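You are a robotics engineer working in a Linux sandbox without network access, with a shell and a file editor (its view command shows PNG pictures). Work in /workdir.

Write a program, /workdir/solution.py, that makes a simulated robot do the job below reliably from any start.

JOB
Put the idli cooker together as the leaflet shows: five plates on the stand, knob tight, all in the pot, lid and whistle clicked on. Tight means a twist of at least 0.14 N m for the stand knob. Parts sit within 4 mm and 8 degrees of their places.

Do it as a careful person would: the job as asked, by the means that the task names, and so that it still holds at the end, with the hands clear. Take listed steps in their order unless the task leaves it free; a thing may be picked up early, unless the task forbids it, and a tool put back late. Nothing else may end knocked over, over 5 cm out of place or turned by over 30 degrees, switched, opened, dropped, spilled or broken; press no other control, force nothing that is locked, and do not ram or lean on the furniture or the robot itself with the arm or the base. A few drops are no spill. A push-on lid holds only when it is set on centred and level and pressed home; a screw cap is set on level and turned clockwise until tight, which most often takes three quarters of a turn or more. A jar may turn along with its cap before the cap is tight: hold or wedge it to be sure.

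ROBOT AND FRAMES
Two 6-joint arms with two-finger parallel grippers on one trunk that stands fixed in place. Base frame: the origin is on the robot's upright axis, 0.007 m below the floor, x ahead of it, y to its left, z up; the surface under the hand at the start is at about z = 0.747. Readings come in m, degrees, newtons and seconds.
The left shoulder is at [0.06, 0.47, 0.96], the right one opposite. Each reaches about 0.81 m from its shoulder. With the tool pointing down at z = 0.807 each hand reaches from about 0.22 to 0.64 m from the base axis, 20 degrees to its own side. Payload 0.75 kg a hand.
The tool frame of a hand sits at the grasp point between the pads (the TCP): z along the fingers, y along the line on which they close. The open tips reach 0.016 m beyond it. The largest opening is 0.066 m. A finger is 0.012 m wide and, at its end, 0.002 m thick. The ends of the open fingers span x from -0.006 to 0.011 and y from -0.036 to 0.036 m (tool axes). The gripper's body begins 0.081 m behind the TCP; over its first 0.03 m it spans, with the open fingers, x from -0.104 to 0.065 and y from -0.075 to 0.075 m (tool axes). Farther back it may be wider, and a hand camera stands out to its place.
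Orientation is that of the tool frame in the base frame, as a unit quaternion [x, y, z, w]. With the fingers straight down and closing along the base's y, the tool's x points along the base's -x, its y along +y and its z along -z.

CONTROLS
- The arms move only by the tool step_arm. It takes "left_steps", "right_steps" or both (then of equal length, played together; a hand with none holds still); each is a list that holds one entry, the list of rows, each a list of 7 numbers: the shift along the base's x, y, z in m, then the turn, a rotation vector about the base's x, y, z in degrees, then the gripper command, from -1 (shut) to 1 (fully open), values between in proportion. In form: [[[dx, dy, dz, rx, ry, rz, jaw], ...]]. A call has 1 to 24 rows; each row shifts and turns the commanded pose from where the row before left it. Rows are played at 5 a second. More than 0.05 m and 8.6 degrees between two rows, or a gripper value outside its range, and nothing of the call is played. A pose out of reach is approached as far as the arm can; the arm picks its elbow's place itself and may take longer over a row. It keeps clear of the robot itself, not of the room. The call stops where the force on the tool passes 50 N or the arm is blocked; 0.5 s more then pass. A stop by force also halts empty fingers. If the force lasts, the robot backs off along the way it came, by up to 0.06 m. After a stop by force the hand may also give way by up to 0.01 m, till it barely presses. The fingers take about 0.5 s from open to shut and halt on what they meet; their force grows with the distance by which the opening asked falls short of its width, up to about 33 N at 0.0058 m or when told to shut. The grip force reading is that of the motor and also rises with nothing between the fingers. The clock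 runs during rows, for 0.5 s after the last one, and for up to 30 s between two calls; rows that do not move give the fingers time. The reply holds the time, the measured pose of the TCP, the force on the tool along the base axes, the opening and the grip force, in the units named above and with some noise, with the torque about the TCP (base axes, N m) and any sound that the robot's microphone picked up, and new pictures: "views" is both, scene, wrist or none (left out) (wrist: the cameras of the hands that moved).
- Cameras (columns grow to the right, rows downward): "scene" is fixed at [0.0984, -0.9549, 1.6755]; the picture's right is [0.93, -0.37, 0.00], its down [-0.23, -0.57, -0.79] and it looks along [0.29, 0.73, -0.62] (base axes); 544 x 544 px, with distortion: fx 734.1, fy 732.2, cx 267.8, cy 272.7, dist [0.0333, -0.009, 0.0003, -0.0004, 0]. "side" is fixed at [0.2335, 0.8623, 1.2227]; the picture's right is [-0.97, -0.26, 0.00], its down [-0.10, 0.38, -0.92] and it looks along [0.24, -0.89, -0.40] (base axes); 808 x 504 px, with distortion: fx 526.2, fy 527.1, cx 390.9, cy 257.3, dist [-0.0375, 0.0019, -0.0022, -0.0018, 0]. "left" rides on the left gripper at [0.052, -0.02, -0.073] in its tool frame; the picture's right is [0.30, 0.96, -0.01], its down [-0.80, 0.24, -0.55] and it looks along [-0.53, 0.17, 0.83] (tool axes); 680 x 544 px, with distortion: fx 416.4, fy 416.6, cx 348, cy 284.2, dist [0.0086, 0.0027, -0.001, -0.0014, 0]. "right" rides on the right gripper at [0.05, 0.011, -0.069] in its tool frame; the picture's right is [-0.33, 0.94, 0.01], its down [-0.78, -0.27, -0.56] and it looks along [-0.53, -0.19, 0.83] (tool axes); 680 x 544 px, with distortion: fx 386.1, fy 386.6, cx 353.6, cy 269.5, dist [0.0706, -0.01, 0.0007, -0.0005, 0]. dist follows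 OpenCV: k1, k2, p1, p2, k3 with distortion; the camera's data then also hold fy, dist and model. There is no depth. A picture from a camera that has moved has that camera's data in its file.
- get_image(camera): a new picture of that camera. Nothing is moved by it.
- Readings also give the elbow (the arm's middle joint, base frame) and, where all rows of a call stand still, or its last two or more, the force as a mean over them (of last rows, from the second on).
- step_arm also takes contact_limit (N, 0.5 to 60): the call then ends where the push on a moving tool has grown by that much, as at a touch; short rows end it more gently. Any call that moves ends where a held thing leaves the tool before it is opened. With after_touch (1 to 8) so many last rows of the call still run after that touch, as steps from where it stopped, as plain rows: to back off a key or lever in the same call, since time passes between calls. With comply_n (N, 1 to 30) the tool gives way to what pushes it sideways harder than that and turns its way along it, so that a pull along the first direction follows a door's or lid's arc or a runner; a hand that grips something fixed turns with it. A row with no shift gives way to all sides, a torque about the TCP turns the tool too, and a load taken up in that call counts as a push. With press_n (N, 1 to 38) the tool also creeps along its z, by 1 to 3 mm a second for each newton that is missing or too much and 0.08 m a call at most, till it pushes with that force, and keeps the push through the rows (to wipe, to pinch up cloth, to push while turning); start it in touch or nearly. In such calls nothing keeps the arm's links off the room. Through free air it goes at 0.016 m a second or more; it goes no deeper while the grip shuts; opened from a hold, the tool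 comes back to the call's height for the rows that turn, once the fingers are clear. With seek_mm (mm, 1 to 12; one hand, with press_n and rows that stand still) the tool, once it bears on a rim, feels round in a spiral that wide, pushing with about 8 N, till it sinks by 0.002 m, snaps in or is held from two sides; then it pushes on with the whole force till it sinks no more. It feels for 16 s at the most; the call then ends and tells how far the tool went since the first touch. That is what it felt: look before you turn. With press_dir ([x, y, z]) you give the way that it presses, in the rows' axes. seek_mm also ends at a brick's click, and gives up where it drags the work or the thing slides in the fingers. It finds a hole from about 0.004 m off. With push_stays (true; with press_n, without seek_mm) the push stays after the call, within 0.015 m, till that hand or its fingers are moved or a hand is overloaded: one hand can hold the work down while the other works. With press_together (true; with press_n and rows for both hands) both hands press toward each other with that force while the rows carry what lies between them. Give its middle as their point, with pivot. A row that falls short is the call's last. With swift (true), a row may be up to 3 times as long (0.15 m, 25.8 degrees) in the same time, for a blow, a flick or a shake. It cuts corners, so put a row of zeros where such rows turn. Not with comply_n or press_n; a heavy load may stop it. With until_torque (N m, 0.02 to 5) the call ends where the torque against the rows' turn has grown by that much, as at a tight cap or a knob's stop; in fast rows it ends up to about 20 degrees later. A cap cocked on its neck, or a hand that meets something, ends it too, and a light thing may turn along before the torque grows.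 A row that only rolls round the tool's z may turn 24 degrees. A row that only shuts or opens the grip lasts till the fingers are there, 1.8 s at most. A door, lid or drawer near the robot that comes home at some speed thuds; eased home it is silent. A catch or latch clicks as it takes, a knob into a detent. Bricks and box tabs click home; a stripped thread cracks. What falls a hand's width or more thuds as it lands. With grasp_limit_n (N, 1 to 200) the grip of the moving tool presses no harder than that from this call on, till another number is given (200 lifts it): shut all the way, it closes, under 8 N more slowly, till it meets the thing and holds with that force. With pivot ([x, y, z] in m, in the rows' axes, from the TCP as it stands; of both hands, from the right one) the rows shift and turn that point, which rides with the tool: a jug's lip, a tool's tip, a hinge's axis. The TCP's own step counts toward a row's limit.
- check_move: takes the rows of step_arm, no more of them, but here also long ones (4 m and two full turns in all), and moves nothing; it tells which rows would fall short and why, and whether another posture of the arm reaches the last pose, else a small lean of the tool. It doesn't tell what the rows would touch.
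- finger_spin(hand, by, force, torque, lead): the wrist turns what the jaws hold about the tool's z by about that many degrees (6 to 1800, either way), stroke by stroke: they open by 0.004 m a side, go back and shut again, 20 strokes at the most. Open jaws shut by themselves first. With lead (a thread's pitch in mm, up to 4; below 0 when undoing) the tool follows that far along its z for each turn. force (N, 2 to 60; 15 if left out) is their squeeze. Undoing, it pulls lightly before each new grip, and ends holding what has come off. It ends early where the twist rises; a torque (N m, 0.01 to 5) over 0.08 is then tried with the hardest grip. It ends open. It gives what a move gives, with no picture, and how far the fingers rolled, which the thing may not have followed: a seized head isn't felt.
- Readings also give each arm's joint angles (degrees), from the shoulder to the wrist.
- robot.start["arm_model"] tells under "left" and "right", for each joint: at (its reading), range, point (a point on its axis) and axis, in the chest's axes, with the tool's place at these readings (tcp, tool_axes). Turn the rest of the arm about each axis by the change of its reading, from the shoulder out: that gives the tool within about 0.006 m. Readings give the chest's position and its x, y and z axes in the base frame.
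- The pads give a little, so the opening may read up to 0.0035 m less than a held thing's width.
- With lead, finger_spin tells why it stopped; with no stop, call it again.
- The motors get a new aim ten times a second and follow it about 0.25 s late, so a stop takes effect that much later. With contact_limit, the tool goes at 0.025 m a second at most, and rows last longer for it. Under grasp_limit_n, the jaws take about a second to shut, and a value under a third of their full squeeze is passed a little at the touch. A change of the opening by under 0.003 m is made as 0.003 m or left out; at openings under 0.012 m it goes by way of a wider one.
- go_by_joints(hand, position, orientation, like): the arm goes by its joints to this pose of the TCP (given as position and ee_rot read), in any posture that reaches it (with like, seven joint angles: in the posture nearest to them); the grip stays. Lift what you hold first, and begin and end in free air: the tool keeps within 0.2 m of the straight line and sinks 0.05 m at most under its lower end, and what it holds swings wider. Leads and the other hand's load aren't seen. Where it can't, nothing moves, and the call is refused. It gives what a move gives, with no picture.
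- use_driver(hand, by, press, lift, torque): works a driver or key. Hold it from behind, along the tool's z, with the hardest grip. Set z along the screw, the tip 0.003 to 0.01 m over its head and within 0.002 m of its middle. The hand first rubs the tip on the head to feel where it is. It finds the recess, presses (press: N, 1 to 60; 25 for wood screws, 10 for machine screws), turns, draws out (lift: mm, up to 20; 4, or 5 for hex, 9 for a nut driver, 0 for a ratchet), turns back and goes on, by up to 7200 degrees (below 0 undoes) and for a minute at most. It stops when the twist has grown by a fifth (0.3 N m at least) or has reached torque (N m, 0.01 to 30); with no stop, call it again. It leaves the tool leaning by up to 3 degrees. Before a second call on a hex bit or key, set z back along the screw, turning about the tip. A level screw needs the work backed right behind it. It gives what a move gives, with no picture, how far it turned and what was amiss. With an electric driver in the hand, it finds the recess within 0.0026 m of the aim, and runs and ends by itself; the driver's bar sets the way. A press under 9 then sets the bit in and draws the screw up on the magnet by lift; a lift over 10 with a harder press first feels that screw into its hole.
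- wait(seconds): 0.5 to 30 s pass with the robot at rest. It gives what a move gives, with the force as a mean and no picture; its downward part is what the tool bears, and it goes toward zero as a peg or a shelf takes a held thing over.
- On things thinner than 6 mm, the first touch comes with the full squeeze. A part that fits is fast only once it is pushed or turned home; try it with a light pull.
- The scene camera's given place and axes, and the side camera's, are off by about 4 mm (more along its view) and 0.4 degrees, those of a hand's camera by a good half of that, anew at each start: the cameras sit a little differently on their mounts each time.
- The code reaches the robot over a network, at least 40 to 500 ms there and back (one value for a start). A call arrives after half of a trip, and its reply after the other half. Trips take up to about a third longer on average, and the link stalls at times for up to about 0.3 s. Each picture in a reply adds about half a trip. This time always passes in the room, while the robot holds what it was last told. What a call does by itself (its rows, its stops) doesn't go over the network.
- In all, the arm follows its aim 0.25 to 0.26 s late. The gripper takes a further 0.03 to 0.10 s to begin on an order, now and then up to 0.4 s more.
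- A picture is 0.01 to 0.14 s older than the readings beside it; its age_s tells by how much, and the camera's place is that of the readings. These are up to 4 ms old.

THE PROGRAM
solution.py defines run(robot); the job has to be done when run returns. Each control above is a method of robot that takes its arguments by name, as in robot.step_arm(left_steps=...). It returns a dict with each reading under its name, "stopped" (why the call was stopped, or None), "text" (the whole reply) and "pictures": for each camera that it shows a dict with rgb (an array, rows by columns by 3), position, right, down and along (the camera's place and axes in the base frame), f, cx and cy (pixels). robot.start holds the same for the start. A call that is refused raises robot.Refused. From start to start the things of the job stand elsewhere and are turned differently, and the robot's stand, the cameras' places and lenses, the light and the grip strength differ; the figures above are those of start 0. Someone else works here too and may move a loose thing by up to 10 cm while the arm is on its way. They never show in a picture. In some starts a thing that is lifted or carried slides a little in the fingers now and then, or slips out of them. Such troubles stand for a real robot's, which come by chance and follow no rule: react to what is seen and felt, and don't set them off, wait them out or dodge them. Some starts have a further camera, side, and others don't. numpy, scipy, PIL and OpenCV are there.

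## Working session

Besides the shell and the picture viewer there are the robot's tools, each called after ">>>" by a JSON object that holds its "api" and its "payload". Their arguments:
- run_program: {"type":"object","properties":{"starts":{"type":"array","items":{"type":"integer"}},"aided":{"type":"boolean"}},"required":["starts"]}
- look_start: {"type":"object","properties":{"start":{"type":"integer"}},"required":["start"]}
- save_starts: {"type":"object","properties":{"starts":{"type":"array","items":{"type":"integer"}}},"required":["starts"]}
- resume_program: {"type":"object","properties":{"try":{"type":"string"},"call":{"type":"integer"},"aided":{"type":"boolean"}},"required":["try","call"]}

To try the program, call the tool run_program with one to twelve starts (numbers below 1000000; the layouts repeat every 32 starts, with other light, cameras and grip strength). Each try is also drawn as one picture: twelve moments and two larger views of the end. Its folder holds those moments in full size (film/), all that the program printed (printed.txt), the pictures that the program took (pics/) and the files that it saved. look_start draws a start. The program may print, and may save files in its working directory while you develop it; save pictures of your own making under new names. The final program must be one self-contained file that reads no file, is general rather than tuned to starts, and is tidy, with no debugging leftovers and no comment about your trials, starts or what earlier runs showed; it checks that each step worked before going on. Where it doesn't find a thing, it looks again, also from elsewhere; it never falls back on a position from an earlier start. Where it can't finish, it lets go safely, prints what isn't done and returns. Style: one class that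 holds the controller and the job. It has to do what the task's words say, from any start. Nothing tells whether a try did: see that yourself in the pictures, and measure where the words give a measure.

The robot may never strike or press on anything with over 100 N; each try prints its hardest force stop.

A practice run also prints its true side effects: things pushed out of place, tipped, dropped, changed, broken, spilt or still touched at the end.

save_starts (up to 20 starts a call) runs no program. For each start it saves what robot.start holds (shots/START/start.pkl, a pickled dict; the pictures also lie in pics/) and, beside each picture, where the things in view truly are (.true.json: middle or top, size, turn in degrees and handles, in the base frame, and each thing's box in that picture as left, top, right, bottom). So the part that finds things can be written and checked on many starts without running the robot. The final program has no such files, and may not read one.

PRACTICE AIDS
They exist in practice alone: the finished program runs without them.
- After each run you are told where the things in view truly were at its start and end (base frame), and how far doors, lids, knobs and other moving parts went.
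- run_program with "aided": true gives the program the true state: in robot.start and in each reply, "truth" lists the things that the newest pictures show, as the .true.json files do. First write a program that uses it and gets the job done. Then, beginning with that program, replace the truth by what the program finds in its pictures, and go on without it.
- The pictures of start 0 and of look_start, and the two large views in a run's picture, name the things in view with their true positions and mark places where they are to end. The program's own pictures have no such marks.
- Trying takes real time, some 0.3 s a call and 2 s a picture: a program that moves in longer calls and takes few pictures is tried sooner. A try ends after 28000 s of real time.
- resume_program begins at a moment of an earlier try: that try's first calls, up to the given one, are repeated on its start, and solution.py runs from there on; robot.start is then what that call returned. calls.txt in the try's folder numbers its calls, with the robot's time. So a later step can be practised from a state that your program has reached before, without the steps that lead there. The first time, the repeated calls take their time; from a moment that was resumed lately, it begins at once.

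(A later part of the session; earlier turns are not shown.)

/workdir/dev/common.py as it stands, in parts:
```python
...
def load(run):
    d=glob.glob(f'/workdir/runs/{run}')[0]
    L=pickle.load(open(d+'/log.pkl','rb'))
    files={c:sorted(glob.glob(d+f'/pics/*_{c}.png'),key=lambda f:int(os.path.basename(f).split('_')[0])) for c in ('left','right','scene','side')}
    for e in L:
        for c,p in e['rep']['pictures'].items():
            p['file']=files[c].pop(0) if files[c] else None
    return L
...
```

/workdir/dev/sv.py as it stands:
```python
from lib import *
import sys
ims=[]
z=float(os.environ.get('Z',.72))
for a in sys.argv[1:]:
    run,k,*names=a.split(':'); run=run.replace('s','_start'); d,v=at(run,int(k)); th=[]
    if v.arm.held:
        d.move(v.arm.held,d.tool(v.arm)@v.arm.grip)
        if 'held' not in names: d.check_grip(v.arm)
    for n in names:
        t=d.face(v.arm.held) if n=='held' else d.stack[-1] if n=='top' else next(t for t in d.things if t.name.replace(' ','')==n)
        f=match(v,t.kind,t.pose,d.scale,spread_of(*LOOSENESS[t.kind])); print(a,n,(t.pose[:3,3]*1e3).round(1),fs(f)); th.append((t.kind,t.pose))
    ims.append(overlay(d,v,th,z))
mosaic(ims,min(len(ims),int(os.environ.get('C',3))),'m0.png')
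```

>>> {"api": "run_program", "payload": {"starts": [0,1,2,3,4,5], "aided": true}}

```text
start 0: the program ran to its end; ended at 1781 s after 1223 calls; force stops 0; side effects: none; picture: runs/023_start0/film.png
truly, at the start (base frame, m): idli pot middle [0.547, -0.282, 0.834], turned 88.0 degrees; idli stand middle [0.444, 0.034, 0.825], turned 45.0 degrees; idli plate middle [0.426, 0.161, 0.774], turned 85.0 degrees; idli plate middle [0.387, 0.337, 0.774], turned 7.0 degrees; idli plate middle [0.582, 0.157, 0.774], turned -161.0 degrees; idli plate middle [0.586, 0.33, 0.774], turned 87.0 degrees; idli plate middle [0.578, 0.014, 0.774], turned 89.0 degrees; stand knob middle [0.302, 0.172, 0.758], turned -81.0 degrees; idli pot lid middle [0.361, -0.171, 0.783], turned -74.0 degrees; whistle middle [0.286, 0.058, 0.758], turned 129.0 degrees; green board middle [0.473, 0.052, 0.753], turned -97.0 degrees
truly, at the end (base frame, m): idli pot middle [0.383, 0.158, 0.834], turned 130.0 degrees; idli stand middle [0.505, 0.317, 0.825], turned -54.0 degrees; idli plate middle [0.505, 0.317, 0.784], turned -30.0 degrees; idli plate middle [0.505, 0.317, 0.864], turned -149.0 degrees; idli plate middle [0.505, 0.317, 0.824], turned 91.0 degrees; idli plate middle [0.505, 0.317, 0.844], turned 151.0 degrees; idli plate middle [0.506, 0.317, 0.804], turned 24.0 degrees; stand knob middle [0.505, 0.317, 0.89], turned -134.0 degrees; idli pot lid middle [0.361, -0.171, 0.783], turned -74.0 degrees; whistle middle [0.286, 0.058, 0.758], turned 129.0 degrees; yellow sweet box right side middle [0.483, -0.524, 0.749], turned to 0.0 degrees (shut 90.0, open 0.0); yellow sweet box right front ear middle [0.495, -0.423, 0.749], turned to -0.0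 degrees (shut 90.0, open 0.0); yellow sweet box right back ear middle [0.471, -0.622, 0.749], turned to 0.0 degrees (shut 90.0, open 0.0); yellow sweet box middle [0.596, -0.538, 0.749], turned 173.0 degrees; yellow sweet box front wall middle [0.608, -0.439, 0.749], turned to -0.0 degrees (shut 90.0, open 0.0); yellow sweet box wall top middle [0.611, -0.414, 0.749], turned to -0.0 degrees (shut 90.0, open 0.0)
truly, parts that move: yellow sweet box right side turns from 90 (shut) to 0 (open) degrees: 0 at the start, 0 to 0 on the way, 0 at the end; yellow sweet box right front ear turns from 90 (shut) to 0 (open) degrees: -0 at the start, -0 to -0 on the way, -0 at the end; yellow sweet box right back ear turns from 90 (shut) to 0 (open) degrees: 0 at the start, 0 to 0 on the way, 0 at the end; yellow sweet box front wall turns from 90 (shut) to 0 (open) degrees: -0 at the start, -0 to -0 on the way, -0 at the end; yellow sweet box wall top turns from 90 (shut) to 0 (open) degrees: -0 at the start, -0 to -0 on the way, -0 at the end; yellow sweet box inner wall turns from 90 (shut) to 0 (open) degrees: 0 at the start, 0 to 0 on the way, 0 at the end
Setback: the plate isn't between the fingers.
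Setback: the pot isn't where it was.
Setback: the pot isn't where it was.
Setback: the pot isn't where it was.
Setback: the pot isn't where it was.
Setback: the stand slipped out of the fingers.
Setback: the pot isn't where it was.
Setback: the pot isn't where it was.
Not done: all in the pot, lid clicked on, whistle clicked on.

start 1: the program ran to its end; ended at 1287 s after 873 calls; force stops 0; side effects: none; picture: runs/023_start1/film.png
truly, at the start (base frame, m): idli pot middle [0.618, -0.084, 0.829], turned -83.0 degrees; idli stand middle [0.457, 0.078, 0.82], turned -51.0 degrees; idli plate middle [0.42, 0.194, 0.768], turned 83.0 degrees; idli plate middle [0.378, 0.413, 0.768], turned -56.0 degrees; idli plate middle [0.562, 0.244, 0.768], turned 166.0 degrees; idli plate middle [0.564, 0.403, 0.768], turned -140.0 degrees; idli plate middle [0.627, 0.091, 0.768], turned -128.0 degrees; stand knob middle [0.336, 0.089, 0.764], turned 64.0 degrees; idli pot lid middle [0.429, -0.195, 0.778], turned -84.0 degrees; whistle middle [0.324, 0.049, 0.763], turned 140.0 degrees; green board middle [0.502, 0.111, 0.746], turned -88.0 degrees
truly, at the end (base frame, m): idli pot middle [0.386, 0.162, 0.829], turned -100.0 degrees; idli stand middle [0.387, 0.162, 0.824], turned 135.0 degrees; idli plate middle [0.386, 0.163, 0.782], turned -97.0 degrees; idli plate middle [0.386, 0.162, 0.864], turned 141.0 degrees; idli plate middle [0.387, 0.163, 0.823], turned 21.0 degrees; idli plate middle [0.387, 0.162, 0.844], turned 81.0 degrees; idli plate middle [0.387, 0.163, 0.803], turned -37.0 degrees; stand knob middle [0.387, 0.162, 0.891], turned -119.0 degrees; idli pot lid middle [0.386, 0.162, 0.924], turned -68.0 degrees; whistle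 middle [0.386, 0.162, 0.949], turned -129.0 degrees; yellow sweet box right side middle [0.597, -0.449, 0.742], turned to 0.0 degrees (shut 90.0, open 0.0); yellow sweet box right back ear middle [0.601, -0.548, 0.742], turned to 0.0 degrees (shut 90.0, open 0.0); yellow sweet box right front ear middle [0.594, -0.347, 0.742], turned to -0.0 degrees (shut 90.0, open 0.0)
truly, parts that move: yellow sweet box right side turns from 90 (shut) to 0 (open) degrees: 0 at the start, 0 to 0 on the way, 0 at the end; yellow sweet box right back ear turns from 90 (shut) to 0 (open) degrees: 0 at the start, 0 to 0 on the way, 0 at the end; yellow sweet box right front ear turns from 90 (shut) to 0 (open) degrees: -0 at the start, -0 to -0 on the way, -0 at the end; yellow sweet box inner wall turns from 90 (shut) to 0 (open) degrees: 0 at the start, 0 to 0 on the way, 0 at the end; yellow sweet box wall top turns from 90 (shut) to 0 (open) degrees: -0 at the start, -0 to -0 on the way, -0 at the end; yellow sweet box front wall turns from 90 (shut) to 0 (open) degrees: -0 at the start, -0 to -0 on the way, -0 at the end
Setback: something is in the hand's way.
Setback: the pot isn't between the fingers.
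The idli cooker is put together.

start 2: the program ran to its end; ended at 1564 s after 850 calls; force stops 0; side effects: none; picture: runs/023_start2/film.png
truly, at the start (base frame, m): idli pot middle [0.573, -0.187, 0.821], turned -73.0 degrees; idli stand middle [0.429, 0.022, 0.812], turned -85.0 degrees; idli plate middle [0.359, 0.121, 0.76], turned 114.0 degrees; idli plate middle [0.294, 0.367, 0.757], turned -151.0 degrees; idli plate middle [0.524, 0.163, 0.76], turned 179.0 degrees; idli plate middle [0.494, 0.313, 0.76], turned -170.0 degrees; idli plate middle [0.565, -0.004, 0.76], turned -97.0 degrees; stand knob middle [0.323, 0.012, 0.756], turned 64.0 degrees; idli pot lid middle [0.397, -0.152, 0.77], turned 60.0 degrees; whistle middle [0.301, -0.041, 0.755], turned 135.0 degrees; green board middle [0.445, 0.044, 0.738], turned -83.0 degrees
truly, at the end (base frame, m): idli pot middle [0.32, 0.111, 0.821], turned -45.0 degrees; idli stand middle [0.319, 0.11, 0.816], turned -70.0 degrees; idli plate middle [0.319, 0.11, 0.774], turned 137.0 degrees; idli plate middle [0.32, 0.111, 0.856], turned 15.0 degrees; idli plate middle [0.319, 0.111, 0.815], turned -104.0 degrees; idli plate middle [0.32, 0.111, 0.836], turned -45.0 degrees; idli plate middle [0.32, 0.11, 0.795], turned -164.0 degrees; stand knob middle [0.319, 0.11, 0.883], turned 70.0 degrees; idli pot lid middle [0.32, 0.111, 0.917], turned 53.0 degrees; whistle middle [0.32, 0.111, 0.941], turned 165.0 degrees; yellow sweet box right front ear middle [0.575, -0.405, 0.734], turned to -0.0 degrees (shut 90.0, open 0.0); napkin middle [0.585, 0.557, 0.747], its own corners [[0.567, 0.505, 0.733], [0.518, 0.594, 0.756], [0.533, 0.582, 0.747], [0.659, 0.5, 0.733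]], 29% lying open; yellow sweet box right side middle [0.587, -0.507, 0.734], turned to 0.0 degrees (shut 90.0, open 0.0); yellow sweet box right back ear middle [0.599, -0.604, 0.734], turned to 0.0 degrees (shut 90.0, open 0.0)
truly, parts that move: yellow sweet box right front ear turns from 90 (shut) to 0 (open) degrees: -0 at the start, -0 to -0 on the way, -0 at the end; yellow sweet box right side turns from 90 (shut) to 0 (open) degrees: 0 at the start, 0 to 0 on the way, 0 at the end; yellow sweet box right back ear turns from 90 (shut) to 0 (open) degrees: 0 at the start, 0 to 0 on the way, 0 at the end; yellow sweet box inner wall turns from 90 (shut) to 0 (open) degrees: 0 at the start, 0 to 0 on the way, 0 at the end; yellow sweet box wall top turns from 90 (shut) to 0 (open) degrees: -0 at the start, -0 to -0 on the way, -0 at the end; yellow sweet box front wall turns from 90 (shut) to 0 (open) degrees: -0 at the start, -0 to -0 on the way, -0 at the end
Setback: there is no free way for the hand.
The idli cooker is put together.

start 3: the program ran to its end; ended at 1954 s after 1184 calls; force stops 0; side effects: none; picture: runs/023_start3/film.png
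truly, at the start (base frame, m): idli pot middle [0.539, -0.189, 0.838], turned -110.0 degrees; idli stand middle [0.4, -0.02, 0.829], turned -158.0 degrees; idli plate middle [0.352, 0.118, 0.776], turned 80.0 degrees; idli plate middle [0.329, 0.354, 0.775], turned 143.0 degrees; idli plate middle [0.508, 0.14, 0.776], turned 172.0 degrees; idli plate middle [0.549, 0.283, 0.776], turned -149.0 degrees; idli plate middle [0.563, -0.024, 0.776], turned -125.0 degrees; stand knob middle [0.28, -0.014, 0.772], turned 130.0 degrees; idli pot lid middle [0.383, -0.27, 0.786], turned 39.0 degrees; whistle middle [0.385, -0.094, 0.771], turned 79.0 degrees; green board middle [0.439, 0.038, 0.754], turned -91.0 degrees; yellow sweet box right front ear middle [0.51, -0.399, 0.75], turned to -0.0 degrees (shut 90.0, open 0.0); mango sweet middle [0.688, -0.183, 0.804], turned 91.0 degrees; mango sweet middle [0.683, -0.247, 0.794], turned 89.0 degrees
truly, at the end (base frame, m): idli pot middle [0.333, 0.146, 0.838], turned -52.0 degrees; idli stand middle [0.501, 0.266, 0.829], turned -36.0 degrees; idli plate middle [0.501, 0.266, 0.849], turned -17.0 degrees; idli plate middle [0.501, 0.266, 0.87], turned 42.0 degrees; idli plate middle [0.501, 0.266, 0.828], turned -77.0 degrees; idli plate middle [0.501, 0.266, 0.787], turned -75.0 degrees; idli plate middle [0.501, 0.266, 0.807], turned -136.0 degrees; stand knob middle [0.501, 0.266, 0.897], turned -64.0 degrees; idli pot lid middle [0.383, -0.27, 0.786], turned 39.0 degrees; whistle middle [0.284, -0.054, 0.771], turned 108.0 degrees; yellow sweet box right side middle [0.508, -0.501, 0.75], turned to 0.0 degrees (shut 90.0, open 0.0); yellow sweet box right front ear middle [0.51, -0.399, 0.75], turned to -0.0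 degrees (shut 90.0, open 0.0); yellow sweet box right back ear middle [0.507, -0.599, 0.75], turned to 0.0 degrees (shut 90.0, open 0.0); yellow sweet box middle [0.622, -0.502, 0.75], turned 179.0 degrees; yellow sweet box front wall middle [0.624, -0.403, 0.75], turned to -0.0 degrees (shut 90.0, open 0.0); yellow sweet box wall top middle [0.624, -0.377, 0.75], turned to -0.0 degrees (shut 90.0, open 0.0)
truly, parts that move: yellow sweet box right front ear turns from 90 (shut) to 0 (open) degrees: -0 at the start, -0 to -0 on the way, -0 at the end; yellow sweet box right side turns from 90 (shut) to 0 (open) degrees: 0 at the start, 0 to 0 on the way, 0 at the end; yellow sweet box right back ear turns from 90 (shut) to 0 (open) degrees: 0 at the start, 0 to 0 on the way, 0 at the end; yellow sweet box front wall turns from 90 (shut) to 0 (open) degrees: -0 at the start, -0 to -0 on the way, -0 at the end; yellow sweet box right lid wing turns from 90 (shut) to 0 (open) degrees: 0 at the start, 0 to 0 on the way, 0 at the end; yellow sweet box inner wall turns from 90 (shut) to 0 (open) degrees: 0 at the start, 0 to 0 on the way, 0 at the end; yellow sweet box wall top turns from 90 (shut) to 0 (open) degrees: -0 at the start, -0 to -0 on the way, -0 at the end
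Setback: the stand has moved.
Setback: the pot isn't where it was.
Setback: the pot isn't where it was.
Setback: the pot isn't where it was.
Setback: the pot isn't where it was.
Setback: the pot isn't where it was.
Setback: the pot isn't where it was.
Not done: all in the pot, lid clicked on, whistle clicked on.

start 4: the program ran to its end; ended at 659 s after 270 calls; force stops 0; side effects: none; picture: runs/023_start4/film.png
truly, at the start (base frame, m): idli pot middle [0.54, -0.233, 0.838], turned -100.0 degrees; idli stand middle [0.42, -0.051, 0.829], turned 60.0 degrees; idli plate middle [0.397, 0.097, 0.776], turned 13.0 degrees; idli plate middle [0.374, 0.275, 0.776], turned -109.0 degrees; idli plate middle [0.557, 0.12, 0.776], turned 113.0 degrees; idli plate middle [0.549, 0.279, 0.776], turned -56.0 degrees; idli plate middle [0.553, -0.051, 0.776], turned -89.0 degrees; stand knob middle [0.279, -0.072, 0.772], turned 16.0 degrees; idli pot lid middle [0.325, -0.233, 0.786], turned 148.0 degrees; whistle middle [0.315, 0.006, 0.771], turned -5.0 degrees; green board middle [0.459, 0.001, 0.754], turned -95.0 degrees
truly, at the end (base frame, m): idli pot middle [0.54, -0.233, 0.838], turned -100.0 degrees; idli stand middle [0.418, -0.049, 0.829], turned 60.0 degrees; idli plate middle [0.397, 0.097, 0.776], turned 13.0 degrees; idli plate middle [0.374, 0.275, 0.776], turned -109.0 degrees; idli plate middle [0.557, 0.12, 0.776], turned 113.0 degrees; idli plate middle [0.419, -0.049, 0.787], turned -91.0 degrees; idli plate middle [0.553, -0.051, 0.776], turned -89.0 degrees; stand knob middle [0.279, -0.072, 0.772], turned 16.0 degrees; idli pot lid middle [0.325, -0.233, 0.786], turned 148.0 degrees; whistle middle [0.315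, 0.006, 0.771], turned -5.0 degrees; yellow sweet box right front ear middle [0.493, -0.465, 0.749], turned to -0.0 degrees (shut 90.0, open 0.0); yellow sweet box right side middle [0.483, -0.567, 0.749], turned to 0.0 degrees (shut 90.0, open 0.0); yellow sweet box right back ear middle [0.474, -0.665, 0.749], turned to 0.0 degrees (shut 90.0, open 0.0); yellow sweet box front wall middle [0.606, -0.478, 0.749], turned to -0.0 degrees (shut 90.0, open 0.0); yellow sweet box wall top middle [0.608, -0.452, 0.749], turned to -0.0 degrees (shut 90.0, open 0.0); yellow sweet box inner wall middle [0.611, -0.427, 0.749], turned to 0.0 degrees (shut 90.0, open 0.0)
truly, parts that move: yellow sweet box right front ear turns from 90 (shut) to 0 (open) degrees: -0 at the start, -0 to -0 on the way, -0 at the end; yellow sweet box right side turns from 90 (shut) to 0 (open) degrees: 0 at the start, 0 to 0 on the way, 0 at the end; yellow sweet box right back ear turns from 90 (shut) to 0 (open) degrees: 0 at the start, 0 to 0 on the way, 0 at the end; yellow sweet box front wall turns from 90 (shut) to 0 (open) degrees: -0 at the start, -0 to -0 on the way, -0 at the end; yellow sweet box wall top turns from 90 (shut) to 0 (open) degrees: -0 at the start, -0 to -0 on the way, -0 at the end; yellow sweet box inner wall turns from 90 (shut) to 0 (open) degrees: 0 at the start, 0 to 0 on the way, 0 at the end
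Setback: the stand isn't where it was.
Setback: the stand isn't where it was.
Setback: the stand isn't where it was.
Setback: the stand isn't where it was.
Setback: the stand isn't where it was.
Setback: the stand isn't where it was.
Setback: the stand isn't where it was.
Not done: plate 2 on the stand, plate 3 on the stand, plate 4 on the stand, plate 5 on the stand, knob tight, all in the pot, lid clicked on, whistle clicked on.

start 5: the program ran to its end; ended at 1467 s after 794 calls; force stops 0; side effects: none; picture: runs/023_start5/film.png
truly, at the start (base frame, m): idli pot middle [0.55, -0.039, 0.832], turned -90.0 degrees; idli stand middle [0.378, 0.148, 0.823], turned 61.0 degrees; idli plate middle [0.329, 0.276, 0.771], turned 59.0 degrees; idli plate middle [0.289, 0.438, 0.771], turned -29.0 degrees; idli plate middle [0.504, 0.323, 0.771], turned -143.0 degrees; idli plate middle [0.51, 0.509, 0.771], turned -86.0 degrees; idli plate middle [0.552, 0.141, 0.771], turned 109.0 degrees; stand knob middle [0.295, 0.125, 0.767], turned -158.0 degrees; idli pot lid middle [0.387, -0.057, 0.781], turned 84.0 degrees; whistle middle [0.344, 0.075, 0.767], turned 150.0 degrees; green board middle [0.434, 0.187, 0.75], turned -83.0 degrees; idli cooker leaflet middle [0.758, 0.267, 0.877], turned -90.0 degrees; yellow sweet box right front ear middle [0.562, -0.263, 0.746], turned to -0.0 degrees (shut 90.0, open 0.0); mango sweet middle [0.714, -0.09, 0.79], turned 96.0 degrees; mango sweet middle [0.712, -0.026, 0.79], turned 99.0 degrees; yellow sweet box inner wall middle [0.67, -0.202, 0.746], turned to 0.0 degrees (shut 90.0, open 0.0)
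truly, at the end (base frame, m): idli pot middle [0.512, 0.006, 0.838], turned -80.0 degrees; idli stand middle [0.507, 0.304, 0.823], turned 166.0 degrees; idli plate middle [0.508, 0.304, 0.842], turned 119.0 degrees; idli plate middle [0.507, 0.304, 0.862], turned 179.0 degrees; idli plate middle [0.508, 0.303, 0.782], turned -58.0 degrees; idli plate middle [0.508, 0.304, 0.822], turned 60.0 degrees; idli plate middle [0.508, 0.304, 0.802], turned 0.0 degrees; stand knob middle [0.507, 0.304, 0.888], turned -22.0 degrees; idli pot lid middle [0.387, -0.057, 0.781], turned 84.0 degrees; whistle middle [0.397, 0.358, 0.767], turned -123.0 degrees; yellow sweet box right back ear middle [0.585, -0.462, 0.746], turned to 0.0 degrees (shut 90.0, open 0.0); yellow sweet box right side middle [0.574, -0.364, 0.746], turned to 0.0 degrees (shut 90.0, open 0.0); green board middle [0.434, 0.187, 0.75], turned -83.0 degrees; yellow sweet box right lid wing middle [0.606, -0.558, 0.746], turned to 0.0 degrees (shut 90.0, open 0.0); yellow sweet box right front ear middle [0.562, -0.263, 0.746], turned to -0.0 degrees (shut 90.0, open 0.0)
truly, parts that move: yellow sweet box right front ear turns from 90 (shut) to 0 (open) degrees: -0 at the start, -0 to -0 on the way, -0 at the end; yellow sweet box inner wall turns from 90 (shut) to 0 (open) degrees: 0 at the start, 0 to 0 on the way, 0 at the end; yellow sweet box right back ear turns from 90 (shut) to 0 (open) degrees: 0 at the start, 0 to 0 on the way, 0 at the end; yellow sweet box right side turns from 90 (shut) to 0 (open) degrees: 0 at the start, 0 to 0 on the way, 0 at the end; yellow sweet box right lid wing turns from 90 (shut) to 0 (open) degrees: 0 at the start, 0 to 0 on the way, 0 at the end; yellow sweet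 box wall top turns from 90 (shut) to 0 (open) degrees: -0 at the start, -0 to -0 on the way, -0 at the end; yellow sweet box front wall turns from 90 (shut) to 0 (open) degrees: -0 at the start, -0 to -0 on the way, -0 at the end
Setback: the plate has moved.
Setback: the plate slipped out of the fingers.
Setback: the pot has moved.
Setback: the pot slipped out of the fingers.
Setback: the pot isn't where it was.
Setback: the pot isn't where it was.
Setback: the pot isn't where it was.
Setback: the pot isn't where it was.
Setback: the pot isn't where it was.
Not done: all in the pot, lid clicked on, whistle clicked on.
```

```bash
cd /workdir/dev; cat r.sh; ./r.sh 023_start0 1 7; ./r.sh 023_start0 2 14 3;  ./r.sh 023_start3 2 6; ./r.sh 023_start4 1 6 5
```

```text
#!/bin/bash
# r.sh run nth before [after]
f=$(ls /workdir/runs/$1/out.txt); n=$(grep -n RAISE $f | sed -n "$2p" | cut -d: -f1)
echo "== $1"; sed -n "$((n-$3)),$((n+${4:-0}))p" $f | sed 's/ t[0-9]*\] */] /; s/-> None//; s/  */ /g' | cut -c1-${W:-150}
== 023_start0
[83] take left plate 3 <1.0 -0.6 34.2 y-30 t10.0>
[83] grasp left plate 3 <1.0 -0.6 34.2 y-30 t10.0>
[84] travel left <423.8 161.4 843.2 y-35 t10.0> 
[85] sight view85 plate 3 -> True <423.2 162.1 759.0 y-5 t0.2>
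[88] settle left <424.1 161.5 821.2 y-35 t10.2> 0.0015 at <424.2 160.5 821.4 y-35 t10.4> F1.0 T0.02 w38.0
[95] lower left <424.1 161.5 794.2 y-35 t10.2> 0.0035 -> False at <422.8 163.0 791.8 y-35 t9.8> F5.2 T-0.03 w38.0
[97] settle left <424.1 161.5 793.2 y-35 t10.2> at <424.4 161.2 793.1 y-35 t10.2> F-7.1 T-0.05 w38.0
[99] RAISE grasp left plate 3 <1.0 -0.6 34.2 y-30 t10.0> : the plate isn't between the fingers
== 023_start0
[721] aim pot
[722] check_grip left -> view722 grip <-0.0 -0.3 143.6 y45 t0.5> w25.0
[722] sight view722 pot None -> True <379.5 159.1 759.0 y129 t0.0>
[722] ease left at <377.0 161.9 944.4 y-1 t1.3> F3.8 T-0.06 w25.0
[727] settle left <379.3 158.9 932.6 y-1 t0.5> at <379.0 159.3 931.5 y-1 t0.7> F-13.8 T0.02 w25.0
[727] aim pot
[728] check_grip left -> view728 grip <-0.1 -0.2 143.7 y45 t0.2> w25.0
[728] sight view728 pot None -> True <379.0 159.1 759.4 y129 t0.0>
[728] ease left at <378.7 158.6 932.1 y-1 t0.7> F-14.3 T0.00 w25.0
[730] settle left <378.9 159.0 915.0 y-1 t0.2> at <379.0 159.1 915.9 y-1 t0.3> F2.4 T0.01 w25.0
[737] lower left <378.9 159.0 899.1 y-1 t0.2> 0.0016 -> True at <379.3 158.2 906.3 y-1 t0.3> F12.0 T-0.06 w25.0
[737] aim pot
[738] check_grip left -> view738 grip <-0.2 -0.7 143.4 y45 t0.3> w25.0
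[738] sight view738 pot None -> False <379.0 159.1 759.4 y129 t0.0>
[738] RAISE aim pot : the pot isn't where it was
[739] ease left at <379.3 158.1 906.4 y-1 t0.3> F8.2 T-0.01 w25.0
[741] put_down left <550.0 320.0 759.1 y-60 t0.0>
[742] travel left <549.3 319.8 930.5 y-15 t0.3> 
== 023_start3
[688] ease left at <331.3 141.4 940.1 y-42 t0.2> F3.2 T0.01 w26.2
[692] settle left <331.2 141.0 923.0 y-42 t0.5> at <331.2 140.8 922.6 y-42 t0.7> F-10.1 T0.10 w26.2
[699] lower left <331.2 141.0 906.4 y-42 t0.5> 0.0016 -> True at <331.8 139.6 914.1 y-42 t1.0> F9.8 T0.05 w26.0
[699] aim pot
[700] check_grip left -> view700 grip <-0.0 -0.2 149.4 y-120 t1.0> w26.0
[700] sight view700 pot None -> False <330.9 141.0 761.0 y153 t0.0>
[700] RAISE aim pot : the pot isn't where it was
== 023_start4
[178] shift stand
[178] plan_shift stand -> (2.534 <-1.8 3.0 131.6 y-60 t30.0> <540.0 270.0 761.6 y30 t0.0> left) 
[178] take left stand <-1.8 3.0 131.6 y-60 t30.0>
[178] grasp left stand <-1.8 3.0 131.6 y-60 t30.0>
[179] travel left <415.6 -45.9 943.3 y-61 t30.0> 
[180] sight view180 stand -> False <417.3 -49.0 761.7 y-1 t0.0>
[180] RAISE grasp left stand <-1.8 3.0 131.6 y-60 t30.0> : the stand isn't where it was
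[180] ease left at <417.5 -46.1 943.7 y-61 t30.4> F2.4 T0.02 w66.1
[180] ease right at <340.0 -461.8 1058.9 y-0 t0.4> F4.0 T0.01 w66.1
[180] search stand
[181] travel left <340.0 460.0 1060.0 y0 t0.0> 
[182] travel right <363.5 -64.0 1048.2 y-0 t0.0> 
```

```bash
cd /workdir/dev; ./r.sh 023_start5 4 12; W=110 ./r.sh 023_start5 5 2; python3 -c "
from lib import *
L=load('023_start0'); print([ (k,L[k]['rep']['left_width'],L[k]['rep']['left_gripper_force'],L[k]['rep']['time']) for k in (97,98,99)])"; Z=.66 python3 sv.py 023s0:738:pot 023s3:700:pot 023s4:180:top
```

```text
== 023_start5
[626] plan_shift pot -> (1.718 <47.8 53.4 141.6 y-45 t37.0> <340.0 150.0 757.9 y120 t0.0> right) 
[626] take right pot <47.8 53.4 141.6 y-45 t37.0>
[626] grasp right pot <47.8 53.4 141.6 y-45 t37.0>
[627] travel left <340.0 460.0 1060.0 y0 t0.0> 
[628] travel right <500.4 8.5 949.7 y45 t37.0> 
[629] sight view629 pot -> True <553.7 -39.2 758.0 y90 t0.0>
[632] settle right <500.4 8.6 927.6 y45 t37.0> 0.0015 at <499.4 8.2 926.1 y45 t36.7> F5.3 T0.02 w34.0
[637] lower right <500.4 8.6 900.6 y45 t37.0> 0.0035 -> False at <499.1 8.3 899.8 y45 t36.8> F2.8 T-0.02 w34.0
[639] settle right <500.4 8.6 899.6 y45 t37.0> at <500.6 9.0 900.3 y45 t37.1> F-7.7 T-0.04 w34.0
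[640] grip <47.9 53.2 142.7 y-45 t37.0> w1.9
[641] put_down right <340.0 150.0 757.9 y120 t0.0>
[642] STOP stopped in row 8 (right hand): the held thing left the tool; the commanded pose is now the measured one
[642] RAISE travel right <269.9 164.9 928.6 y75 t37.0> : the pot slipped out of the fingers
== 023_start5
[671] travel left <466.6 -26.3 949.8 y-66 t30.0> 
[672] sight view672 pot -> False <533.0 0.4 757.9 y84 t0.0>
[672] RAISE grasp left pot <-33.5 63.3 141.8 y-150 t30.0> : the pot isn't where it was
[(97, 0.038, 0.1, 223.1), (98, 0.0, 26.0, 224.7), (99, 0.038, 0.0, 226.6)]
023s0:738:pot pot [379.  159.1 759.4] None
023s3:700:pot pot [330.9 141.  761. ] None
023s4:180:top top [417.3 -49.  773.2] None
```

View /workdir/dev/m0.png

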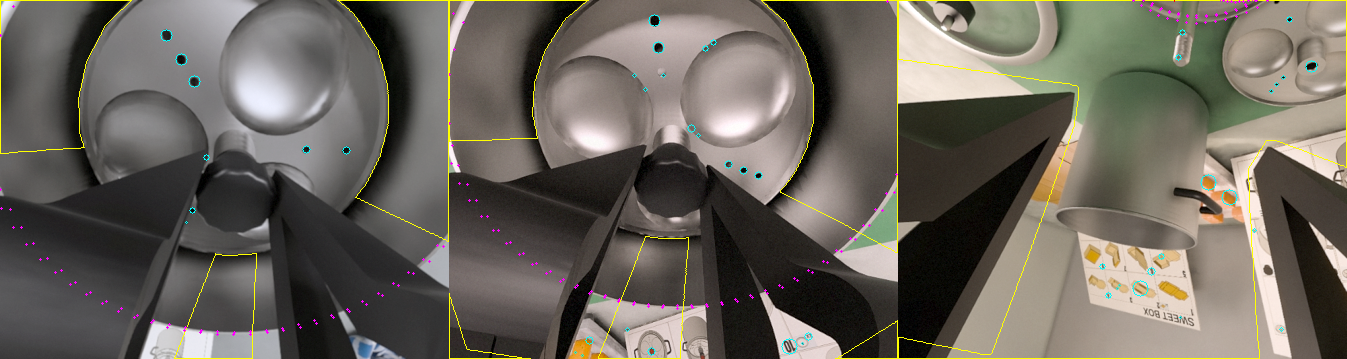

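```bash
cd /workdir/dev; cat > slips.py <<'EOF'
from lib import *
import sys
for r in [r for a in sys.argv[1:] for r in sorted(glob.glob('/workdir/runs/%s*'%a))]:
    try: L=load(os.path.basename(r))
    except Exception: continue
    for k,e in enumerate(L):
        s=e['rep'].get('stopped') or ''
        if 'left the tool' in s:
            h='left' if 'left hand' in s else 'right'; j=max(i for i in range(k) if L[i]['tag'].endswith('grasp'))
            a,b=(np.array(L[i]['rep'][h+'_position']) for i in (j,k))
            print(os.path.basename(r),k,e['tag'],'dt %.1f'%(e['rep']['time']-L[j]['rep']['time']),'moved',((b-a)*1e3).round(),'w',L[j]['rep'][h+'_width'],e['rep'][h+'_width'],e['rep'].get('heard'))
EOF
python3 slips.py 01 02; cd ..; ls runs/023_start5/film | tail -3; python3 -c "
import cv2,glob
f=sorted(glob.glob('runs/023_start5/film/*'))[-1]; im=cv2.imread(f); print(im.shape)"; cd dev; Z=.66 python3 sv.py 023s5:672:pot 023s0:85:plate3 $(grep -A12 "RAISE grasp left plate 3" ../runs/023_start0/out.txt | grep -o "sight view[0-9]*" | head -1 | sed 's/sight view/023s0:/'):plate3
```

```text
018_start28 76 thread_plate/travel dt 4.3 moved [-1.  0. 79.] w 0.0163 0.0 None
023_start0 1039 fill_pot/travel dt 4.1 moved [-17.   4.  92.] w 0.025 0.0 None
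023_start5 332 thread_plate/travel dt 4.8 moved [  2.   1. 146.] w 0.0163 0.0 None
023_start5 642 fill_pot/bring_pot/bring/shift/put_down/travel dt 5.0 moved [-83.  74.  41.] w 0.0019 0.0 None
09_1074s.png
10_1258s.png
11_1467s.png
(400, 640, 3)
023s5:672:pot pot [533.    0.4 757.9] None
023s0:85:plate3 plate3 [422.8 162.1 759. ] <423.2 162.1 759.0 y-5 t0.2> n140 sh0.75
023s0:103:plate3 plate3 [423.2 162.1 759.1] None
```

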